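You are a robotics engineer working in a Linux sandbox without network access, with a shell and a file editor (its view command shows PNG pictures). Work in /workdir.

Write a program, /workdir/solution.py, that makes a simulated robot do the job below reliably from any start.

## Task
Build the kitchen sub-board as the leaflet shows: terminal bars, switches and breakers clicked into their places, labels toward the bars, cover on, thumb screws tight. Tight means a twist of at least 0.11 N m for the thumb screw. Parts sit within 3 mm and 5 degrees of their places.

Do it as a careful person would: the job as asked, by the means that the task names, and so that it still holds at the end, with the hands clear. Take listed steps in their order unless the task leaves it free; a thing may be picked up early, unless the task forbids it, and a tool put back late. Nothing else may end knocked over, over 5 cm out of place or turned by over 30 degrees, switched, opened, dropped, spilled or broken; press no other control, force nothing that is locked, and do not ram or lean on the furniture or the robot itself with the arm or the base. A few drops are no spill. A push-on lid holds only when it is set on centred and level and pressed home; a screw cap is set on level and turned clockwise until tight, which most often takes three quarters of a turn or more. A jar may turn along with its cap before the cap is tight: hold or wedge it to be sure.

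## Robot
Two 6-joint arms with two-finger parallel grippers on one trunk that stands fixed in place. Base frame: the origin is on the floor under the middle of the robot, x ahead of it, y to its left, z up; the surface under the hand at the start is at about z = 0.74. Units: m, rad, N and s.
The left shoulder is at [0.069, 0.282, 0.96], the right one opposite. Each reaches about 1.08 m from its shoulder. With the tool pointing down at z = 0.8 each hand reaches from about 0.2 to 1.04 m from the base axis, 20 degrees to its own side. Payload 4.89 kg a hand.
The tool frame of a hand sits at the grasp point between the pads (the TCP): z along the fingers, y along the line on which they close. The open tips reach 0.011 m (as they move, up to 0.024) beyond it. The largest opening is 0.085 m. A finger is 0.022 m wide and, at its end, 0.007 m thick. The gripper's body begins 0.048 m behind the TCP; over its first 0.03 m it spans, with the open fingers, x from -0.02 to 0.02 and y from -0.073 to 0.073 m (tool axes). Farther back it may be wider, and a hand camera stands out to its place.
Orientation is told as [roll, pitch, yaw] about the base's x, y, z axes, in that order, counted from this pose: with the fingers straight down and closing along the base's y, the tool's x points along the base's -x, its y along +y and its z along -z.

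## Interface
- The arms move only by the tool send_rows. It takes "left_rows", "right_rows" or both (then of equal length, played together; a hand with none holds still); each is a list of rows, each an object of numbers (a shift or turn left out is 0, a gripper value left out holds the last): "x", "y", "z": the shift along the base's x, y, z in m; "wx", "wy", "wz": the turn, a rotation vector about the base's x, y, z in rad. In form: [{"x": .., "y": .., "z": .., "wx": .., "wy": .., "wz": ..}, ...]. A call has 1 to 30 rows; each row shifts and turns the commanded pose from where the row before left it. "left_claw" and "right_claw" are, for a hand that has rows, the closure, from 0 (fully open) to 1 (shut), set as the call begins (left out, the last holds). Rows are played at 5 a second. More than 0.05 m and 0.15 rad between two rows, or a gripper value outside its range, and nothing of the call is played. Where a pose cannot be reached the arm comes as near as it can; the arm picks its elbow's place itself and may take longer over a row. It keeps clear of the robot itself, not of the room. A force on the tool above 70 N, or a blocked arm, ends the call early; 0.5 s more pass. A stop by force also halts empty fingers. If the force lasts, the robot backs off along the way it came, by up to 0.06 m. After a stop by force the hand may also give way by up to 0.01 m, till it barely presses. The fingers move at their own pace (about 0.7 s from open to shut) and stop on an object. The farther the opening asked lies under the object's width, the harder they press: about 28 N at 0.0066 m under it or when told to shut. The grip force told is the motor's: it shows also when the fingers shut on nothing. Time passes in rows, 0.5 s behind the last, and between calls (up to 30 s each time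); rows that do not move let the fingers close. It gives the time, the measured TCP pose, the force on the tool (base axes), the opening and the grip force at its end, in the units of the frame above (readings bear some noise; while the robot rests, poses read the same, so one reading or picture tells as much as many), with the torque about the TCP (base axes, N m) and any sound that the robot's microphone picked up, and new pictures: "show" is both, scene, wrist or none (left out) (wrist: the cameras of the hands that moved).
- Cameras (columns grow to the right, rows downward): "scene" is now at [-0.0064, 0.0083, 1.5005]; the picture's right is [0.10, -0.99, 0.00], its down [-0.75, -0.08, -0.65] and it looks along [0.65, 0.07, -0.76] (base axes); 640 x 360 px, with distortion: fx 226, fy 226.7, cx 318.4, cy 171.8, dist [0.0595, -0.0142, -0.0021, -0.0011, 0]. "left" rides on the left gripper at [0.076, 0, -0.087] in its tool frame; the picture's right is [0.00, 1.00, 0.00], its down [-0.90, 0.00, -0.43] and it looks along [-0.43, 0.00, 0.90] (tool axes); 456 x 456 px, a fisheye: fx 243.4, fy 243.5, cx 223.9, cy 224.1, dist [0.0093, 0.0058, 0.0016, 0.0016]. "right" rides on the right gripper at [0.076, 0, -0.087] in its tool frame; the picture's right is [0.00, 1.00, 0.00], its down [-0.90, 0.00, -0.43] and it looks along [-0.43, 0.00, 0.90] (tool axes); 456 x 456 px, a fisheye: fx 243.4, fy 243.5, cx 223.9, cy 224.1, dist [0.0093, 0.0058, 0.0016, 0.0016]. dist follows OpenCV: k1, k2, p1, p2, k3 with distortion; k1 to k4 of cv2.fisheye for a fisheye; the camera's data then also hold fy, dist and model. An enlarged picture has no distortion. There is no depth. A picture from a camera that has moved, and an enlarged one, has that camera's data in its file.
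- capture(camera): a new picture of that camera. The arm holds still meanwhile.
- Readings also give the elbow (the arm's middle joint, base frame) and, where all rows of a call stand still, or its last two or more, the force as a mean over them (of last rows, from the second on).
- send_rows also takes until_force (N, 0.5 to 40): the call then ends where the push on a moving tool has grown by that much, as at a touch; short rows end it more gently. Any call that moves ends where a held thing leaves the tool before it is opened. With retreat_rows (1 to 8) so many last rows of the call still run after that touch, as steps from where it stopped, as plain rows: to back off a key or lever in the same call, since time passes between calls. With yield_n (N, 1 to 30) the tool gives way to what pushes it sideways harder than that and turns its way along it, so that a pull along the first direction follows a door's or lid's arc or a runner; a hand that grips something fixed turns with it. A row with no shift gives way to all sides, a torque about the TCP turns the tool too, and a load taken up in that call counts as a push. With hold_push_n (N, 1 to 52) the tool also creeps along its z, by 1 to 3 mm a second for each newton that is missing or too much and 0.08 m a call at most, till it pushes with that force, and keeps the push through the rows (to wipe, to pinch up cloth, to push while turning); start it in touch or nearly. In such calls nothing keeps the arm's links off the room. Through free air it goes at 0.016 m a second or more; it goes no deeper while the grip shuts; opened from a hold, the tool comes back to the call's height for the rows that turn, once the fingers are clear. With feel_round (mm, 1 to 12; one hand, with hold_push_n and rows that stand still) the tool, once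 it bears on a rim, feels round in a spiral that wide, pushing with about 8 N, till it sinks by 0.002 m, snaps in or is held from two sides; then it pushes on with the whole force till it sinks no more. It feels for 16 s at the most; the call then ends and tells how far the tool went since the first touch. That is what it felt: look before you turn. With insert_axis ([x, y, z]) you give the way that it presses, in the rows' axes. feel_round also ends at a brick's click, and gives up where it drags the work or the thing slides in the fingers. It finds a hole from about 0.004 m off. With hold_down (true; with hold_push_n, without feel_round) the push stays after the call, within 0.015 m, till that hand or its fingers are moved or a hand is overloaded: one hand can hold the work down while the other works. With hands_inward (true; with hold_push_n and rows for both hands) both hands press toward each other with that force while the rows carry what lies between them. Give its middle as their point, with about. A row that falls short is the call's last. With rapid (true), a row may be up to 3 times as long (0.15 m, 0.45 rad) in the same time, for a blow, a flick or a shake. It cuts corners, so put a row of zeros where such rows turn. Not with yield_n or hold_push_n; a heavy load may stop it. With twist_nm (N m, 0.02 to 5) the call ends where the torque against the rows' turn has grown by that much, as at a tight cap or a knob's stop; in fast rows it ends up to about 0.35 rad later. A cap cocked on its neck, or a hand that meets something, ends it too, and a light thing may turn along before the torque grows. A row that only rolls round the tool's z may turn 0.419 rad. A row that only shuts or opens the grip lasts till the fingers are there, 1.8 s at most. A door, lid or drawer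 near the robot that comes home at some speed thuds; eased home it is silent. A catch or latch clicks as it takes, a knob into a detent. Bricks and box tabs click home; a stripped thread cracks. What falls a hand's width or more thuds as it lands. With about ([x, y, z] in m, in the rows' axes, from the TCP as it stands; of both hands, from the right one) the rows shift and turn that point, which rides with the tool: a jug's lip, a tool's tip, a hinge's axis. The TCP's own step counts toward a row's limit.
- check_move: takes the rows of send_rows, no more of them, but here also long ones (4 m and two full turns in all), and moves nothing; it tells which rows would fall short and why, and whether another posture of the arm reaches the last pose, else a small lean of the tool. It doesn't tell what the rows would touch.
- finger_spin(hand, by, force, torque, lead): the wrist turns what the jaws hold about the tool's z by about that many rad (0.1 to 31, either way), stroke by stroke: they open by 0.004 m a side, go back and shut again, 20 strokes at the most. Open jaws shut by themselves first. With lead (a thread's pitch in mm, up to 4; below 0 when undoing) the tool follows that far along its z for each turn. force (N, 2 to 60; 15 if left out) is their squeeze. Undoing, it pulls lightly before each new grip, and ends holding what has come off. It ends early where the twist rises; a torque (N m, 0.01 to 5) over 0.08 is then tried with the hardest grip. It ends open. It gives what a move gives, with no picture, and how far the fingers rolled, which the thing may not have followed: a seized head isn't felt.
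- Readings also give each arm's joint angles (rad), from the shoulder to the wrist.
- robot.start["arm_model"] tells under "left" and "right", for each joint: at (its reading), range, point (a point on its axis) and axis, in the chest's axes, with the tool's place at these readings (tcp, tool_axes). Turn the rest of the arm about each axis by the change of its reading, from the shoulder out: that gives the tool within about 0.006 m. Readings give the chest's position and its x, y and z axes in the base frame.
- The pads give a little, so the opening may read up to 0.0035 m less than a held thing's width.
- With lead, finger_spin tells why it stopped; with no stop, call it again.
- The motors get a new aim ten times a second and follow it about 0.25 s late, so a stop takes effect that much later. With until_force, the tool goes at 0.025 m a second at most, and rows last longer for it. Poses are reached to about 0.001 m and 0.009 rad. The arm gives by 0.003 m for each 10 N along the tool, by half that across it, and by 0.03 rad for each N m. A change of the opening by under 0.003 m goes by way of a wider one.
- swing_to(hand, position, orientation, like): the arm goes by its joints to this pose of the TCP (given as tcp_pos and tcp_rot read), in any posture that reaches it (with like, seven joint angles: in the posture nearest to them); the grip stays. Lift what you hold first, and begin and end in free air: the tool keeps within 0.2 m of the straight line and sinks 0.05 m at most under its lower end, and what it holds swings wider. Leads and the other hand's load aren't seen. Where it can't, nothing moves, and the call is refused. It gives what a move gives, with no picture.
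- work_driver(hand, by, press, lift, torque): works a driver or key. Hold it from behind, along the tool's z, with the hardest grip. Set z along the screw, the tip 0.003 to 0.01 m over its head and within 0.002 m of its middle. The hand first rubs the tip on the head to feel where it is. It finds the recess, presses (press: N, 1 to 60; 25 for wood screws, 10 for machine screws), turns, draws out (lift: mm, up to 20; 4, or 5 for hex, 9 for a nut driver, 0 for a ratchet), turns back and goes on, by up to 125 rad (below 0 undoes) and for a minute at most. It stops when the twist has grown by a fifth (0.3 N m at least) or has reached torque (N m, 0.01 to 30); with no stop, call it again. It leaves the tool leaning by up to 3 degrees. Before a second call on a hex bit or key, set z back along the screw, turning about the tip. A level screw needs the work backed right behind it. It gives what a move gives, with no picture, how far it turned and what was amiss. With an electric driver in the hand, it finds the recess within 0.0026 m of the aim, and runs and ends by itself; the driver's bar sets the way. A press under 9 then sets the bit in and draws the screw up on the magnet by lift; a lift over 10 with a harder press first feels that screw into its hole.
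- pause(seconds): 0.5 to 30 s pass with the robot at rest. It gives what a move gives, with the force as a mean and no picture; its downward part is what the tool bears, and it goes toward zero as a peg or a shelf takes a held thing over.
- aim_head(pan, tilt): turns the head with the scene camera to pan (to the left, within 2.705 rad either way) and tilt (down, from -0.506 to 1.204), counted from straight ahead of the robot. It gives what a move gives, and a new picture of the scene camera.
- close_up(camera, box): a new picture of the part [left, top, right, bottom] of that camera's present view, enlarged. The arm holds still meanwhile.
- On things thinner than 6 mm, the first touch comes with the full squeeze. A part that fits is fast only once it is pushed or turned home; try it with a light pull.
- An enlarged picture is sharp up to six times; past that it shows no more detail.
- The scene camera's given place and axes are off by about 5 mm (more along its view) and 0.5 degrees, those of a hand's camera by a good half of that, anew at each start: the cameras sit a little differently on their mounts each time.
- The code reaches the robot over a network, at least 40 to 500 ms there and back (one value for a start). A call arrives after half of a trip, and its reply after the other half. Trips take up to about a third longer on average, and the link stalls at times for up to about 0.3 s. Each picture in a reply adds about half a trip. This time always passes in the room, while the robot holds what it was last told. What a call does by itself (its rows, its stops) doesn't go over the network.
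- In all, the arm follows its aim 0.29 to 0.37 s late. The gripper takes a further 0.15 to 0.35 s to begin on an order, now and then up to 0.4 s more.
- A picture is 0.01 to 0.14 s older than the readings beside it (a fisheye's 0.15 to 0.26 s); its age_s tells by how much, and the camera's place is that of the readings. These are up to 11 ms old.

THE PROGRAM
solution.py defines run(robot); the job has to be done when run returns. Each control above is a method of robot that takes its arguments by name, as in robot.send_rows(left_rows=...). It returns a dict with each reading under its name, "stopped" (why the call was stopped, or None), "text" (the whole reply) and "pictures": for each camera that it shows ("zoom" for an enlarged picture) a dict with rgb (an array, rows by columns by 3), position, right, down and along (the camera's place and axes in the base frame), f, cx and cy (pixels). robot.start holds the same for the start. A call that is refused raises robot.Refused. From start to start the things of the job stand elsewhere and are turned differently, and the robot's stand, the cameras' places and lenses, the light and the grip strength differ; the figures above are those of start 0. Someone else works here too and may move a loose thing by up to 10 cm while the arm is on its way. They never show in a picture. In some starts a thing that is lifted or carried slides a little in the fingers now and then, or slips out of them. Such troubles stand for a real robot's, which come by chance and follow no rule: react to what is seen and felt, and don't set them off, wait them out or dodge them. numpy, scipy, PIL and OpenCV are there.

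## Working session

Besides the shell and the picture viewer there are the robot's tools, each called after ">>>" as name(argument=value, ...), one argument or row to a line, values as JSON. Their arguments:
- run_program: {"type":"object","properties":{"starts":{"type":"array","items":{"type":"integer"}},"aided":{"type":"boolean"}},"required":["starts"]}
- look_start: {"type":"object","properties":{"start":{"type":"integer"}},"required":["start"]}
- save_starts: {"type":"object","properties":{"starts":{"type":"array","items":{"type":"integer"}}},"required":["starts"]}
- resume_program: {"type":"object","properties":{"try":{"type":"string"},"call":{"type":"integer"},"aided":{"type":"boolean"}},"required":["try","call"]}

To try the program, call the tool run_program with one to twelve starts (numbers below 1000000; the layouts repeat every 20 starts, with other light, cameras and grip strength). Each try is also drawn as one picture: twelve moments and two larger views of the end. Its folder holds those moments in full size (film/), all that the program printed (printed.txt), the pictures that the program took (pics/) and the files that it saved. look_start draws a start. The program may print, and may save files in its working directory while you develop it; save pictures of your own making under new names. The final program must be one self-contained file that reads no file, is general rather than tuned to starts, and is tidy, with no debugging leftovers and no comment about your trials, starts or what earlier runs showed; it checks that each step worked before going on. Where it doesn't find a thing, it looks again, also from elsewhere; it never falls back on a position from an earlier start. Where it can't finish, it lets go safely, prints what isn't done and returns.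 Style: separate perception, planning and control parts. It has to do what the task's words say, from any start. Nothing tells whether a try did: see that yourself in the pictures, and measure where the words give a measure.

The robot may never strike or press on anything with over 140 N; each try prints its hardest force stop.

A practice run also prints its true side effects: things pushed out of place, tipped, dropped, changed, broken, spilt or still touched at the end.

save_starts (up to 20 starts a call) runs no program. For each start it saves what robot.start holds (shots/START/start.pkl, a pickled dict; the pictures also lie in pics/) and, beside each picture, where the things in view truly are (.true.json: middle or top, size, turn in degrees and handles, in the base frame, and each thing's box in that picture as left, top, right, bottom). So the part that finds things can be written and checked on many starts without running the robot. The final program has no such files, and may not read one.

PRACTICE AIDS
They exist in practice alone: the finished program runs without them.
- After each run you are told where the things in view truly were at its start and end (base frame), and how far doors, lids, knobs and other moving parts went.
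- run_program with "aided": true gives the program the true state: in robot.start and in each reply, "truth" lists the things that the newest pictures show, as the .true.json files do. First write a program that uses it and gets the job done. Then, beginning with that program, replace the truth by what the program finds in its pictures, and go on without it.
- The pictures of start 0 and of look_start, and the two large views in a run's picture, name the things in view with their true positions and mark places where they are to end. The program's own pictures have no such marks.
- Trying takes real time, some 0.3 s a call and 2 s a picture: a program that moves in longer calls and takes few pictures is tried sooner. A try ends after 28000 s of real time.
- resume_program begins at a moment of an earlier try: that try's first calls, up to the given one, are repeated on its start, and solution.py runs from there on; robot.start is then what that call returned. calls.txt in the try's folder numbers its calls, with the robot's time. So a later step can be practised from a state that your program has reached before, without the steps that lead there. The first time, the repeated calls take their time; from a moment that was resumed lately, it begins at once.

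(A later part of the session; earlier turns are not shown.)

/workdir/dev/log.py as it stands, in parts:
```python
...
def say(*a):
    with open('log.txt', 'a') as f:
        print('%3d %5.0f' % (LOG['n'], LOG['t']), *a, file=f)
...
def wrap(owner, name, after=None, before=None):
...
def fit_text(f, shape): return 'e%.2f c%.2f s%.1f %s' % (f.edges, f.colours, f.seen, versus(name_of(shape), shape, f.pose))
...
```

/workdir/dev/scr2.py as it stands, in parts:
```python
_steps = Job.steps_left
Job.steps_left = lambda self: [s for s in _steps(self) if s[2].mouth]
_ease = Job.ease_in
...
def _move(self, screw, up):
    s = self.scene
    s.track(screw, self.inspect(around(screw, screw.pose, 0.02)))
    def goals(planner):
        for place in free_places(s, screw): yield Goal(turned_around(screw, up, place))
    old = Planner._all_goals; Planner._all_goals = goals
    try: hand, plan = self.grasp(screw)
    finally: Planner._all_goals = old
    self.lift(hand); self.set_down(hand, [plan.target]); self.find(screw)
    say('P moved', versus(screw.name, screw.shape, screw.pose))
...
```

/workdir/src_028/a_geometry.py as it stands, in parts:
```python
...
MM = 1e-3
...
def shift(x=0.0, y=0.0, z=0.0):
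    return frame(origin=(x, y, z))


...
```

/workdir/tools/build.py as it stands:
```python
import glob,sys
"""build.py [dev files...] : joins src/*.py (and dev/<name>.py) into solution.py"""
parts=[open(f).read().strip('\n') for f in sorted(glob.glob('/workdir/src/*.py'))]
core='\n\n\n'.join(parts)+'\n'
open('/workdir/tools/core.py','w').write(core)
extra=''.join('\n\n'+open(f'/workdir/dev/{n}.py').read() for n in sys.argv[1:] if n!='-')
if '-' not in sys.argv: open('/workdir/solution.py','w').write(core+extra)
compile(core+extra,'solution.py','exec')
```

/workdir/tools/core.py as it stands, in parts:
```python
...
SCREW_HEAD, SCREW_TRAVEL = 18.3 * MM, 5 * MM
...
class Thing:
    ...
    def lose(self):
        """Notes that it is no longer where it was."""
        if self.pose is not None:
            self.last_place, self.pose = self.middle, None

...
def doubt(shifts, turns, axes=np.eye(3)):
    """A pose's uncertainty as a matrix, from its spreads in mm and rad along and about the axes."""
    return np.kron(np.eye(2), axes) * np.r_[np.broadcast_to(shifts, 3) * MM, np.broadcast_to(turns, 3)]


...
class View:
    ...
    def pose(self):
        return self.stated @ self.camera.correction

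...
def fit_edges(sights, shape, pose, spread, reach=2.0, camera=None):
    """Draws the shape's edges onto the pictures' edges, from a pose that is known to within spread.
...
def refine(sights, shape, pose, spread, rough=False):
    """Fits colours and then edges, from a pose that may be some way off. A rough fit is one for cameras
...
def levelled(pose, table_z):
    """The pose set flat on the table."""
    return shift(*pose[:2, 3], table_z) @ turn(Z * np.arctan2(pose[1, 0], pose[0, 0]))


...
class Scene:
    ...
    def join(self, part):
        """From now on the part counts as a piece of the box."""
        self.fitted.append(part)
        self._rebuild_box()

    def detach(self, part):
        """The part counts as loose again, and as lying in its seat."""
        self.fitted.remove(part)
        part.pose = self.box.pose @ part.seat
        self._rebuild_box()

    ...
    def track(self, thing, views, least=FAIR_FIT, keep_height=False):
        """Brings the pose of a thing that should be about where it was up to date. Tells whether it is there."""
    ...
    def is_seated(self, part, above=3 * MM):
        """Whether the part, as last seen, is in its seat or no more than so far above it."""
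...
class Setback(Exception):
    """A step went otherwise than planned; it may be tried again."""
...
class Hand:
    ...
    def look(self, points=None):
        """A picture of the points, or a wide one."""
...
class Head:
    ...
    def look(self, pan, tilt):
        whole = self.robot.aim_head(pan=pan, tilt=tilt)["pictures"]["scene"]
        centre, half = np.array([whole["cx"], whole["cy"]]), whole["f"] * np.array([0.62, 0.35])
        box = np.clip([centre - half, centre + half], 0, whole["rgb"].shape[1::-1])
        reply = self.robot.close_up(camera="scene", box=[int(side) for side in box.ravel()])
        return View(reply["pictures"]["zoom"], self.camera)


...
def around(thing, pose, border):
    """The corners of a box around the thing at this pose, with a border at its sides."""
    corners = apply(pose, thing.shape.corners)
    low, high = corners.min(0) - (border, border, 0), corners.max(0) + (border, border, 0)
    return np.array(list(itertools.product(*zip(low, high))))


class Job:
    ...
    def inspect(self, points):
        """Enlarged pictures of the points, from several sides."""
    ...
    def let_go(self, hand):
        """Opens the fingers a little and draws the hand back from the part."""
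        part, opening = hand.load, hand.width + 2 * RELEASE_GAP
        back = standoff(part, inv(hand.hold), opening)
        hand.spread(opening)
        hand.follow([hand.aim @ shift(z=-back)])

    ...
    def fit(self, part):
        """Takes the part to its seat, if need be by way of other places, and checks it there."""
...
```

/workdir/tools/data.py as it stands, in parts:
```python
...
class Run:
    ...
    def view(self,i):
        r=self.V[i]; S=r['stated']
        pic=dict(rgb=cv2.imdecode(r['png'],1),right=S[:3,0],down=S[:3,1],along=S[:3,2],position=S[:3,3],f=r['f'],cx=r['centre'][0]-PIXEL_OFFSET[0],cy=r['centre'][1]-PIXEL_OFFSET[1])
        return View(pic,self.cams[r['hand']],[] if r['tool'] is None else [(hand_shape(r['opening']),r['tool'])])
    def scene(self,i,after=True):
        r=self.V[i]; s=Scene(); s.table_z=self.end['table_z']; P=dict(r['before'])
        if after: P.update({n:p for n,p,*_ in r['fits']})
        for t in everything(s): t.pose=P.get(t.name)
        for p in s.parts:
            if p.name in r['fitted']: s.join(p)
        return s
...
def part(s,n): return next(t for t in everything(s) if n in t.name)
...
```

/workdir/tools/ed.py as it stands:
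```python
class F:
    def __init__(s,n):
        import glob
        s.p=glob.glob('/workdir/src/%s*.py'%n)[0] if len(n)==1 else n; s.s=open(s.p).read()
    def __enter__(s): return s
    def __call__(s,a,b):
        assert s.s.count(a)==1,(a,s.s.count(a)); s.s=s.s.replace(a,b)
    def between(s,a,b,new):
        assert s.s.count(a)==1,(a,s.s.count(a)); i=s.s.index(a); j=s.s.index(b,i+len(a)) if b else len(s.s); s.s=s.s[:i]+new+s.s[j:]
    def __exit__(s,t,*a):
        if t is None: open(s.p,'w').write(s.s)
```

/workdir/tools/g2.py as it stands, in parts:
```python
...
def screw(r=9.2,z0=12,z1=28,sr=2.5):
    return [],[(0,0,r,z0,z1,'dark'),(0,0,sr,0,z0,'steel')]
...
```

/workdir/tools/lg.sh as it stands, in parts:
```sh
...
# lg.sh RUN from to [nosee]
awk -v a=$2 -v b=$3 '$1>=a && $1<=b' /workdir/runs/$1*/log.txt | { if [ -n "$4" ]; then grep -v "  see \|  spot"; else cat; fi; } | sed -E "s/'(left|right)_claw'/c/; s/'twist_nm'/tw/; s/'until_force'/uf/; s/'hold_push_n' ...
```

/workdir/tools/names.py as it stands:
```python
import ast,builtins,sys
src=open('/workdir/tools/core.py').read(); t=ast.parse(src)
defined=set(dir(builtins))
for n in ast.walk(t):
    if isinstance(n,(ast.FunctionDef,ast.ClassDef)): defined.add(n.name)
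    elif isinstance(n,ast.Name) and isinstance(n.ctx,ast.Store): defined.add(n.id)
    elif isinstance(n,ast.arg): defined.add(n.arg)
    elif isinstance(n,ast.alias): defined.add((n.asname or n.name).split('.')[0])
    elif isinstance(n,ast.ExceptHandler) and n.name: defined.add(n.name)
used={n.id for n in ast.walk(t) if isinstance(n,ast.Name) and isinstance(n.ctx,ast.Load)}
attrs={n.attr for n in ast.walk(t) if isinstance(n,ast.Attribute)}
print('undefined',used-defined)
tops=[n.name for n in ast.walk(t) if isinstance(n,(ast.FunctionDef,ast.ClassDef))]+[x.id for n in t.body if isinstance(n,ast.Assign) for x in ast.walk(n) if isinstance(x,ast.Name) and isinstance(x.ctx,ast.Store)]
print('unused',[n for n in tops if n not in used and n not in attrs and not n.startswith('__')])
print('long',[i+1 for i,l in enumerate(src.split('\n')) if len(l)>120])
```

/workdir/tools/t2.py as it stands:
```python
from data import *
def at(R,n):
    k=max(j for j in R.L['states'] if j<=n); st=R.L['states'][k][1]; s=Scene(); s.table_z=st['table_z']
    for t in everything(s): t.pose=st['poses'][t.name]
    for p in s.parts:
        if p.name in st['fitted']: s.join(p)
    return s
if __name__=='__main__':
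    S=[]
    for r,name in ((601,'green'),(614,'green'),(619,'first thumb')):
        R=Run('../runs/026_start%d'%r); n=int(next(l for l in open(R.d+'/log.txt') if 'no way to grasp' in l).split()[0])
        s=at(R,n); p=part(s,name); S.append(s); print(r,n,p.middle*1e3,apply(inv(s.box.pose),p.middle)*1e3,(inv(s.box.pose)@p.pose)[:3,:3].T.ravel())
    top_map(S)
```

>>> run_program(
  starts=[705,718],
  aided=true,
)

```text
start 705: the program ran to its end; ended at 766 s after 286 calls; force stops 0; side effects: none; picture: runs/029_start705/film.png
truly, at the start (base frame, m): sub-board back box middle [0.497, -0.001, 0.775], turned 107.0 degrees; sub-board cover middle [0.588, 0.403, 0.776], turned -109.0 degrees; red main switch middle [0.752, -0.46, 0.784], turned 9.0 degrees; grey trip switch middle [0.633, -0.423, 0.787], turned -107.0 degrees; purple hob breaker middle [0.594, -0.307, 0.787], turned -92.0 degrees; orange oven breaker middle [0.736, -0.249, 0.787], turned -92.0 degrees; teal socket breaker middle [0.592, -0.369, 0.787], turned -92.0 degrees; yellow light breaker middle [0.734, -0.311, 0.787], turned -92.0 degrees; blue terminal bar middle [0.752, -0.057, 0.752], turned 172.0 degrees; green terminal bar middle [0.827, 0.416, 0.758], turned -55.0 degrees; thumb screw middle [0.613, 0.181, 0.754], turned 143.0 degrees; thumb screw middle [0.859, 0.335, 0.754], turned 56.0 degrees; sub-board parts board middle [0.664, -0.309, 0.744], turned -92.0 degrees; sub-board parts board middle [0.642, 0.385, 0.753], turned -109.0 degrees
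truly, at the end (base frame, m): sub-board back box middle [0.497, -0.001, 0.775], turned 107.0 degrees; sub-board cover middle [0.493, -0.002, 0.8], turned 107.0 degrees; red main switch middle [0.752, -0.46, 0.784], turned 9.0 degrees; grey trip switch middle [0.633, -0.423, 0.787], turned -107.0 degrees; purple hob breaker middle [0.594, -0.307, 0.787], turned -92.0 degrees; orange oven breaker middle [0.736, -0.249, 0.787], turned -92.0 degrees; teal socket breaker middle [0.592, -0.369, 0.787], turned -92.0 degrees; yellow light breaker middle [0.734, -0.311, 0.787], turned -92.0 degrees; blue terminal bar middle [0.752, -0.057, 0.752], turned 172.0 degrees; green terminal bar middle [0.827, 0.416, 0.758], turned -55.0 degrees; thumb screw middle [0.583, 0.21, 0.749], turned -131.0 degrees; thumb screw middle [0.643, 0.17, 0.749], turned -154.0 degrees; blue hinge carton middle [0.58, -0.83, 0.749], turned 86.0 degrees
truly, parts that move: brown spares box tuck flap turns from 90 (shut) to 0 (open) degrees: -0 at the start, -0 to -0 on the way, -0 at the end; brown spares box left lid wing turns from 90 (shut) to 0 (open) degrees: 0 at the start, 0 to 0 on the way, 0 at the end
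fitting the cover: it is not in its seat
fitting the cover: it is not in its seat
fitting the cover: it is not in its seat
fitting the cover: it is not in its seat
Given up: it is not in its seat
Not done: fitting the cover; fitting the first thumb screw; fitting the second thumb screw; tightening the first thumb screw; tightening the second thumb screw

start 718: the program ran to its end; ended at 1160 s after 381 calls; force stops 0; side effects: none; picture: runs/029_start718/film.png
truly, at the start (base frame, m): sub-board back box middle [0.515, -0.031, 0.775], turned -56.0 degrees; sub-board cover middle [0.567, 0.275, 0.776], turned -90.0 degrees; red main switch middle [0.74, -0.439, 0.787], turned 106.0 degrees; grey trip switch middle [0.415, -0.508, 0.778], turned 3.0 degrees; purple hob breaker middle [0.547, -0.34, 0.787], turned -89.0 degrees; orange oven breaker middle [0.686, -0.276, 0.787], turned -89.0 degrees; teal socket breaker middle [0.548, -0.402, 0.787], turned -89.0 degrees; yellow light breaker middle [0.687, -0.338, 0.787], turned -89.0 degrees; blue terminal bar middle [0.728, 0.098, 0.752], turned 131.0 degrees; green terminal bar middle [0.781, 0.354, 0.76], turned -159.0 degrees; thumb screw middle [0.821, 0.274, 0.754], turned 70.0 degrees; thumb screw middle [0.641, 0.425, 0.754], turned 116.0 degrees; sub-board parts board middle [0.617, -0.339, 0.744], turned -89.0 degrees; sub-board parts board middle [0.625, 0.275, 0.753], turned -90.0 degrees; sub-board leaflet middle [0.924, -0.072, 0.873], turned -82.0 degrees
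truly, at the end (base frame, m): sub-board back box middle [0.515, -0.031, 0.775], turned -55.0 degrees; sub-board cover middle [0.52, -0.028, 0.8], turned -55.0 degrees; red main switch middle [0.74, -0.439, 0.787], turned 106.0 degrees; grey trip switch middle [0.415, -0.508, 0.778], turned 3.0 degrees; purple hob breaker middle [0.547, -0.34, 0.787], turned -89.0 degrees; orange oven breaker middle [0.686, -0.276, 0.787], turned -89.0 degrees; teal socket breaker middle [0.548, -0.402, 0.787], turned -89.0 degrees; yellow light breaker middle [0.687, -0.338, 0.787], turned -89.0 degrees; blue terminal bar middle [0.728, 0.098, 0.752], turned 131.0 degrees; green terminal bar middle [0.782, 0.354, 0.76], turned -159.0 degrees; thumb screw middle [0.644, 0.084, 0.754], turned -75.0 degrees; thumb screw middle [0.641, 0.425, 0.754], turned 116.0 degrees; blue hinge carton middle [0.53, -0.88, 0.749], turned 86.0 degrees
truly, parts that move: brown spares box tuck flap turns from 90 (shut) to 0 (open) degrees: -0 at the start, -0 to -0 on the way, -0 at the end; brown spares box lid turns from 90 (shut) to 0 (open) degrees: -0 at the start, -0 to -0 on the way, -0 at the end; brown spares box left lid wing turns from 90 (shut) to 0 (open) degrees: 0 at the start, 0 to 0 on the way, 0 at the end; brown spares box left back ear turns from 90 (shut) to 0 (open) degrees: 0 at the start, 0 to 0 on the way, 0 at the end
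fitting the cover: it is not in its seat
fitting the cover: it is not in its seat
fitting the cover: the back box is not to be found
fitting the cover: it is not in its seat
Given up: it is not in its seat
Not done: fitting the cover; fitting the first thumb screw; fitting the second thumb screw; tightening the first thumb screw; tightening the second thumb screw
```

```bash
cd /workdir; f() { sed -E "s/'(left|right)_claw'/c/; s/'twist_nm'/tw/; s/'until_force'/uf/; s/'hold_push_n'/hp/; s/F changed by as much as was asked; t/STOP/; s/the torque grew by the amount asked/TWIST/; s/ +/ /g" | cut -c1-160; }; for s in 705 718; do echo "--- $s"; awk '/ block /{f=1} /== fitting the cover/{exit} f' runs/029_start$s/log.txt | f | grep -v "^ *[0-9]* [0-9]* [lr] [0-9]* {c" ; done; echo; awk '/== fitting the cover/{f=1} /RECOVER/{if(f)exit} f' runs/029_start705/log.txt | f | tail -18
```

```text
--- 705
 61 210 block e0.75 c0.61 s1.0 [747.4 412.8 756.6] y-108.9 t0.0
 67 249 see first thu v*** e0.74 c0.80 s1.0 [858.5 335.0 753.1] y24.4 t0.1 | true d[-0.5 -0.0 -0.9] y56 t0
 73 260 see first thu v*** e0.68 c0.81 s1.0 [858.6 335.1 753.1] y24.4 t0.1 | true d[-0.4 0.1 -0.9] y56 t0
 73 260 plan left DOWN at [680 65 748] w18/32 tcp [10 17 32] z [-0.35 -0.61 -0.71] lean 0.79/0.79 roll 1.0/-1.5 3s
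 76 271 see first thu v34 e0.81 c0.81 s1.0 [858.3 335.1 753.1] y24.4 t0.1 | true d[-0.7 0.1 -0.9] y56 t0
 78 273 see first thu v35 e0.91 c0.88 s1.0 [858.0 334.9 753.1] y24.4 t0.1 | true d[-1.0 -0.1 -0.9] y56 t0
 79 275 l 2 {uf: 4} [862.3 370.4 785.3] F [-0 0 0] Tz 0.03 w33.1 g0 
 80 277 l 5 {uf: 4} [860.1 354.4 771.9] F [0 -0 -0] Tz -0.02 w33.1 g0 
 82 280 l 6 {uf: 8} [860.1 354.6 797.9] F [0 0 -0] Tz 0.01 w18.9 g24 
 82 280 SET_DOWN 
 84 282 see first thu v36 e0.66 c0.84 s1.0 [859.4 333.9 876.9] y24.5 t0.8 | true d[-0.6 -0.1 -1.1] y57 t0
 84 282 held True [0.1 0.3 -0.1] [1 -0 1]
 87 296 l 7 {uf: 3} [679.8 97.2 768.9] F [1 0 0] Tz -0.01 w18.9 g25 7: STOPh 
 89 299 FIND first thumb screw
 96 316 spot first thu [680 85] v37-39 e0.69 c0.71 s1.0 [680.2 79.1 748.7] y114.6 t90.1 | true d[-0.8 0.1 -0.3] y-180 t90 2s
 96 316 P moved [680.2 79.1 748.7] y114.6 t90.1 | true d[-0.8 0.1 -0.3] y-180 t90
102 329 see first thu v*** e0.71 c0.73 s1.0 [680.3 79.3 749.0] y114.7 t90.1 | true d[-0.7 0.3 0.0] y-180 t90
108 340 see first thu v*** e0.80 c0.73 s1.0 [680.5 79.1 748.8] y114.4 t90.1 | true d[-0.5 0.1 -0.2] y-180 t90
108 340 plan left DOWN at [684 59 768] w18/32 tcp [21 0 5] z [-0.71 -0.00 0.71] lean 0.78/0.52 roll -0.9/0.4 3s
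111 350 see first thu v46 e0.90 c0.66 s1.0 [680.6 79.6 748.8] y114.0 t90.1 | true d[-0.4 0.6 -0.2] y-180 t90
113 353 see first thu v47 e0.90 c0.62 s1.0 [680.5 79.9 748.8] y114.3 t90.1 | true d[-0.5 0.9 -0.2] y-180 t90
114 354 l 2 {uf: 4} [680.2 57.1 784.6] F [0 -0 0] Tz -0.01 w32.6 g0 
115 356 l 4 {uf: 4} [681.1 72.2 769.9] F [-1 0 0] Tz -0.01 w32.6 g0 
117 360 l 6 {uf: 8} [680.9 72.4 795.5] F [-0 -0 -0] Tz 0.00 w18.5 g25 
117 360 SET_DOWN 
119 362 see first thu v48 e0.83 c0.56 s1.0 [677.2 80.2 875.0] y162.8 t90.0 | true d[-0.8 0.2 -1.0] y-180 t90
119 362 held True [-0.3 0.3 0.3] [-0 0 0]
120 368 l 24 {} [665.5 59.9 894.2] F [0 0 1] Tz -0.02 w0.2 g19 17: the held thing left the tool; the co thud
120 368 !! set_down it slipped in the fingers
120 368 P failed it slipped in the fingers
--- 718
 61 225 block e0.78 c0.85 s1.0 [716.0 335.3 757.8] y-90.5 t0.6
 67 265 see first thu v*** e0.84 c0.85 s1.0 [821.5 274.0 753.3] y23.8 t0.1 | true d[0.5 0.0 -0.7] y70 t0
 73 277 see first thu v*** e0.84 c0.85 s1.0 [821.6 274.0 753.2] y23.8 t0.1 | true d[0.6 -0.0 -0.8] y70 t0
 73 277 plan left DOWN at [628 97 748] w18/32 tcp [17 10 32] z [-0.61 -0.35 -0.71] lean 0.79/0.79 roll -2.5/-0.1 3s
 76 290 see first thu v34 e0.81 c0.75 s1.0 [821.7 273.6 753.2] y23.8 t0.1 | true d[0.7 -0.4 -0.8] y70 t0
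 78 293 see first thu v35 e0.92 c0.77 s1.0 [821.8 273.3 753.2] y23.8 t0.1 | true d[0.8 -0.7 -0.8] y70 t0
 79 295 l 2 {uf: 4} [843.5 301.5 784.2] F [-0 -0 0] Tz -0.02 w32.1 g0 
 80 296 l 5 {uf: 4} [834.1 288.9 772.2] F [-0 -1 -0] Tz 0.01 w32.1 g0 
 82 300 l 6 {uf: 8} [833.2 289.3 796.8] F [0 0 -0] Tz 0.00 w18.4 g35 
 82 300 SET_DOWN 
 84 303 see first thu v36 e0.69 c0.41 s1.0 [822.2 275.9 876.6] y23.9 t0.6 | true d[1.2 -0.1 -0.4] y69 t2
 84 303 held True [-0.4 -0.0 -0.4] [1 0 -1]
 86 313 l 7 {uf: 3} [658.1 81.9 769.1] F [-0 0 -0] Tz 0.04 w18.4 g35 7: STOPh 
 88 317 FIND first thumb screw
 95 332 spot first thu [650 90] v37-39 e0.69 c0.68 s1.0 [642.2 90.7 749.7] y62.6 t90.0 | true d[0.2 -0.3 0.7] y-119 t90 2s
 95 332 P moved [642.2 90.7 749.7] y62.6 t90.0 | true d[0.2 -0.3 0.7] y-119 t90
101 346 see first thu v*** e0.79 c0.72 s1.0 [642.4 90.8 748.9] y68.3 t90.0 | true d[0.4 -0.2 -0.1] y-119 t90
107 358 see first thu v*** e0.77 c0.71 s1.0 [642.1 90.6 749.2] y74.9 t90.0 | true d[0.1 -0.4 0.2] y-119 t90
107 358 plan right DOWN at [638 93 768] w18/32 tcp [23 0 8] z [-0.87 -0.00 0.50] lean 0.52/0.79 roll 2.0/1.9 1s
111 376 see first thu v46 e0.50 c0.69 s1.0 [642.3 91.0 749.2] y75.0 t90.0 | true d[0.3 0.0 0.2] y-119 t90
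113 379 see first thu v47 e0.65 c0.71 s1.0 [642.2 91.0 749.2] y75.4 t90.0 | true d[0.2 0.0 0.2] y-119 t90
114 381 r 2 {uf: 4} [628.1 96.0 786.2] F [0 -0 -0] Tz 0.00 w32.8 g0 
115 383 r 4 {uf: 4} [636.1 93.9 770.6] F [1 -0 -0] Tz -0.04 w32.8 g0 
117 387 r 6 {uf: 8} [634.8 93.7 795.6] F [0 0 -0] Tz -0.02 w18.5 g35 
117 387 SET_DOWN 
119 389 see first thu v48 e0.78 c0.68 s1.0 [640.7 90.2 866.5] y14.2 t90.2 | true d[0.7 1.2 -2.5] y-119 t90
119 389 held True [-1.3 0.5 2.3] [-3 -3 -3]
121 399 r 7 {uf: 3} [651.3 71.9 767.4] F [1 0 1] Tz -0.02 w18.5 g35 7: STOPh 
123 402 FIND first thumb screw
130 420 spot first thu [640 85] v49-51 e0.78 c0.73 s1.0 [644.1 85.0 752.3] y15.3 t180.0 | true d[0.1 1.0 -1.7] y-75 t180 2s
130 420 P moved [644.1 85.0 752.3] y15.3 t180.0 | true d[0.1 1.0 -1.7] y-75 t180

128 384 l 3 {c: 1.0} [622.4 390.7 813.4] F [0 0 2] Tz 0.04 w14.1 g25 
129 386 l 6 {uf: 8} [622.3 390.8 839.6] F [-1 -1 -1] Tz -0.03 w14.1 g25 
132 396 see cover v51 e0.79 c0.72 s0.8 [498.7 0.7 892.8] y107.5 t0.5 | true d[-1.3 -0.3 0.8] y108 t0
132 396 held True [0.3 1.0 -0.4] [-6 -7 3]
133 396 see back box v52 e0.46 c0.45 s0.1 [497.9 -1.1 774.1] y107.3 t0.0 | true d[0.9 -0.1 -0.9] y107 t0
135 403 l 13 {uf: 4} [463.2 -13.3 864.7] F [0 0 -1] Tz 0.00 w14.1 g24 
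136 403 see cover v53 e0.87 c0.78 s0.8 [499.0 -1.9 825.3] y107.0 t0.5 | true d[-0.0 0.1 0.3] y107 t1
136 403 held True [-0.0 0.1 3.0] [7 3 -0]
137 403 see back box v54 e0.91 c0.29 s0.2 [497.6 -1.1 774.3] y107.4 t0.0 | true d[0.6 -0.1 -0.7] y107 t0
138 406 l 1 {uf: 4} [462.4 -13.0 865.3] F [0 -0 -2] Tz -0.01 w14.1 g24 
139 410 l 29 {uf: 2.5} [462.0 -12.4 849.5] F [-0 0 -2] Tz 0.00 w14.1 g25 19: STOP 
139 410 pressed 8.9 [-0.1 -0.7 8.7]
140 416 l 24 {hp: 1.5, 'insert_axis': [0, 0, -1]} [461.5 -12.8 842.6] F [-1 3 -1] Tz -0.02 w14.1 g26 
140 416 push True [0.4 -0.1 2.0 0.0 -2.0 0.6]
141 417 l 2 {c: 0.78} [461.6 -13.4 842.0] F [-3 -1 0] Tz -0.04 w19.1 g1 
143 421 l 2 {c: 0.29} [460.2 -13.1 866.6] F [1 -1 0] Tz -0.03 w59.9 g0 
144 421 see back box v55 e0.49 c0.30 s0.2 [497.2 -0.6 774.4] y107.3 t0.0 | true d[0.2 0.4 -0.6] y107 t0
144 421 !! fit it is not in its seat
```

```bash
cd /workdir; export OMP_NUM_THREADS=1 OPENBLAS_NUM_THREADS=1; sed -i 's/if s\[2\].mouth\]/if s[2].is_round]/' dev/scr2.py; sed -i '/ok = _ease(hand, z + 0.0085) if False/d' dev/scr2.py; sed -i 's/    s.track(screw, self.inspect(around(screw, screw.pose, 0.02)))//' dev/scr2.py; python tools/build.py log scr2; python tools/names.py
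```

```text
undefined set()
unused ['SCREW_TRAVEL']
long []
```

>>> run_program(
  starts=[718,710],
  aided=true,
)

```text
start 718: the program ran to its end; ended at 989 s after 332 calls; force stops 0; side effects: none; picture: runs/030_start718/film.png
truly, at the start (base frame, m): sub-board back box middle [0.515, -0.031, 0.775], turned -56.0 degrees; sub-board cover middle [0.567, 0.275, 0.776], turned -90.0 degrees; red main switch middle [0.74, -0.439, 0.787], turned 106.0 degrees; grey trip switch middle [0.415, -0.508, 0.778], turned 3.0 degrees; purple hob breaker middle [0.547, -0.34, 0.787], turned -89.0 degrees; orange oven breaker middle [0.686, -0.276, 0.787], turned -89.0 degrees; teal socket breaker middle [0.548, -0.402, 0.787], turned -89.0 degrees; yellow light breaker middle [0.687, -0.338, 0.787], turned -89.0 degrees; blue terminal bar middle [0.728, 0.098, 0.752], turned 131.0 degrees; green terminal bar middle [0.781, 0.354, 0.76], turned -159.0 degrees; thumb screw middle [0.821, 0.274, 0.754], turned 70.0 degrees; thumb screw middle [0.641, 0.425, 0.754], turned 116.0 degrees; sub-board parts board middle [0.617, -0.339, 0.744], turned -89.0 degrees; sub-board parts board middle [0.625, 0.275, 0.753], turned -90.0 degrees; sub-board leaflet middle [0.924, -0.072, 0.873], turned -82.0 degrees
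truly, at the end (base frame, m): sub-board back box middle [0.516, -0.032, 0.775], turned -56.0 degrees; sub-board cover middle [0.567, 0.275, 0.776], turned -90.0 degrees; red main switch middle [0.74, -0.439, 0.787], turned 106.0 degrees; grey trip switch middle [0.415, -0.508, 0.778], turned 3.0 degrees; purple hob breaker middle [0.547, -0.34, 0.787], turned -89.0 degrees; orange oven breaker middle [0.686, -0.276, 0.787], turned -89.0 degrees; teal socket breaker middle [0.548, -0.402, 0.787], turned -89.0 degrees; yellow light breaker middle [0.687, -0.338, 0.787], turned -89.0 degrees; blue terminal bar middle [0.728, 0.098, 0.752], turned 131.0 degrees; green terminal bar middle [0.781, 0.354, 0.76], turned -159.0 degrees; thumb screw middle [0.558, -0.12, 0.814], turned 19.0 degrees; thumb screw middle [0.451, 0.039, 0.814], turned -174.0 degrees; blue hinge carton middle [0.53, -0.88, 0.749], turned 86.0 degrees
truly, parts that move: brown spares box tuck flap turns from 90 (shut) to 0 (open) degrees: -0 at the start, -0 to -0 on the way, -0 at the end; brown spares box lid turns from 90 (shut) to 0 (open) degrees: -0 at the start, -0 to -0 on the way, -0 at the end
The first thumb screw is tight at 0.23 N m.
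The second thumb screw is tight at 0.21 N m.
The sub-board is built.

start 710: the program ran to its end; ended at 932 s after 338 calls; force stops 0; side effects: none; picture: runs/030_start710/film.png
truly, at the start (base frame, m): sub-board back box middle [0.628, -0.065, 0.775], turned 10.0 degrees; sub-board cover middle [0.583, 0.288, 0.776], turned -121.0 degrees; red main switch middle [0.809, -0.426, 0.787], turned 88.0 degrees; grey trip switch middle [0.717, -0.518, 0.778], turned -19.0 degrees; purple hob breaker middle [0.647, -0.335, 0.787], turned -91.0 degrees; orange oven breaker middle [0.788, -0.276, 0.787], turned -91.0 degrees; teal socket breaker middle [0.646, -0.397, 0.787], turned -91.0 degrees; yellow light breaker middle [0.787, -0.338, 0.787], turned -91.0 degrees; blue terminal bar middle [0.826, -0.086, 0.752], turned 80.0 degrees; green terminal bar middle [0.858, 0.091, 0.752], turned -102.0 degrees; thumb screw middle [0.772, 0.294, 0.763], turned -154.0 degrees; thumb screw middle [0.846, 0.438, 0.754], turned 31.0 degrees; sub-board parts board middle [0.717, -0.336, 0.744], turned -91.0 degrees; sub-board parts board middle [0.725, 0.275, 0.753], turned -90.0 degrees; brown spares box left lid wing middle [0.839, -0.709, 0.741], turned to 0.0 degrees (shut 90.0, open 0.0)
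truly, at the end (base frame, m): sub-board back box middle [0.627, -0.065, 0.775], turned 10.0 degrees; sub-board cover middle [0.583, 0.288, 0.776], turned -121.0 degrees; red main switch middle [0.809, -0.426, 0.787], turned 88.0 degrees; grey trip switch middle [0.717, -0.518, 0.778], turned -19.0 degrees; purple hob breaker middle [0.647, -0.335, 0.787], turned -91.0 degrees; orange oven breaker middle [0.788, -0.276, 0.787], turned -91.0 degrees; teal socket breaker middle [0.646, -0.397, 0.787], turned -91.0 degrees; yellow light breaker middle [0.787, -0.338, 0.787], turned -91.0 degrees; blue terminal bar middle [0.826, -0.086, 0.752], turned 80.0 degrees; green terminal bar middle [0.858, 0.091, 0.752], turned -102.0 degrees; thumb screw middle [0.535, -0.096, 0.814], turned 73.0 degrees; thumb screw middle [0.724, -0.063, 0.814], turned -14.0 degrees
truly, parts that move: brown spares box left lid wing turns from 90 (shut) to 0 (open) degrees: 0 at the start, 0 to 0 on the way, 0 at the end; brown spares box tuck flap turns from 90 (shut) to 0 (open) degrees: -0 at the start, -0 to -0 on the way, -0 at the end
The first thumb screw is tight at 0.24 N m.
The second thumb screw is tight at 0.19 N m.
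The sub-board is built.
```

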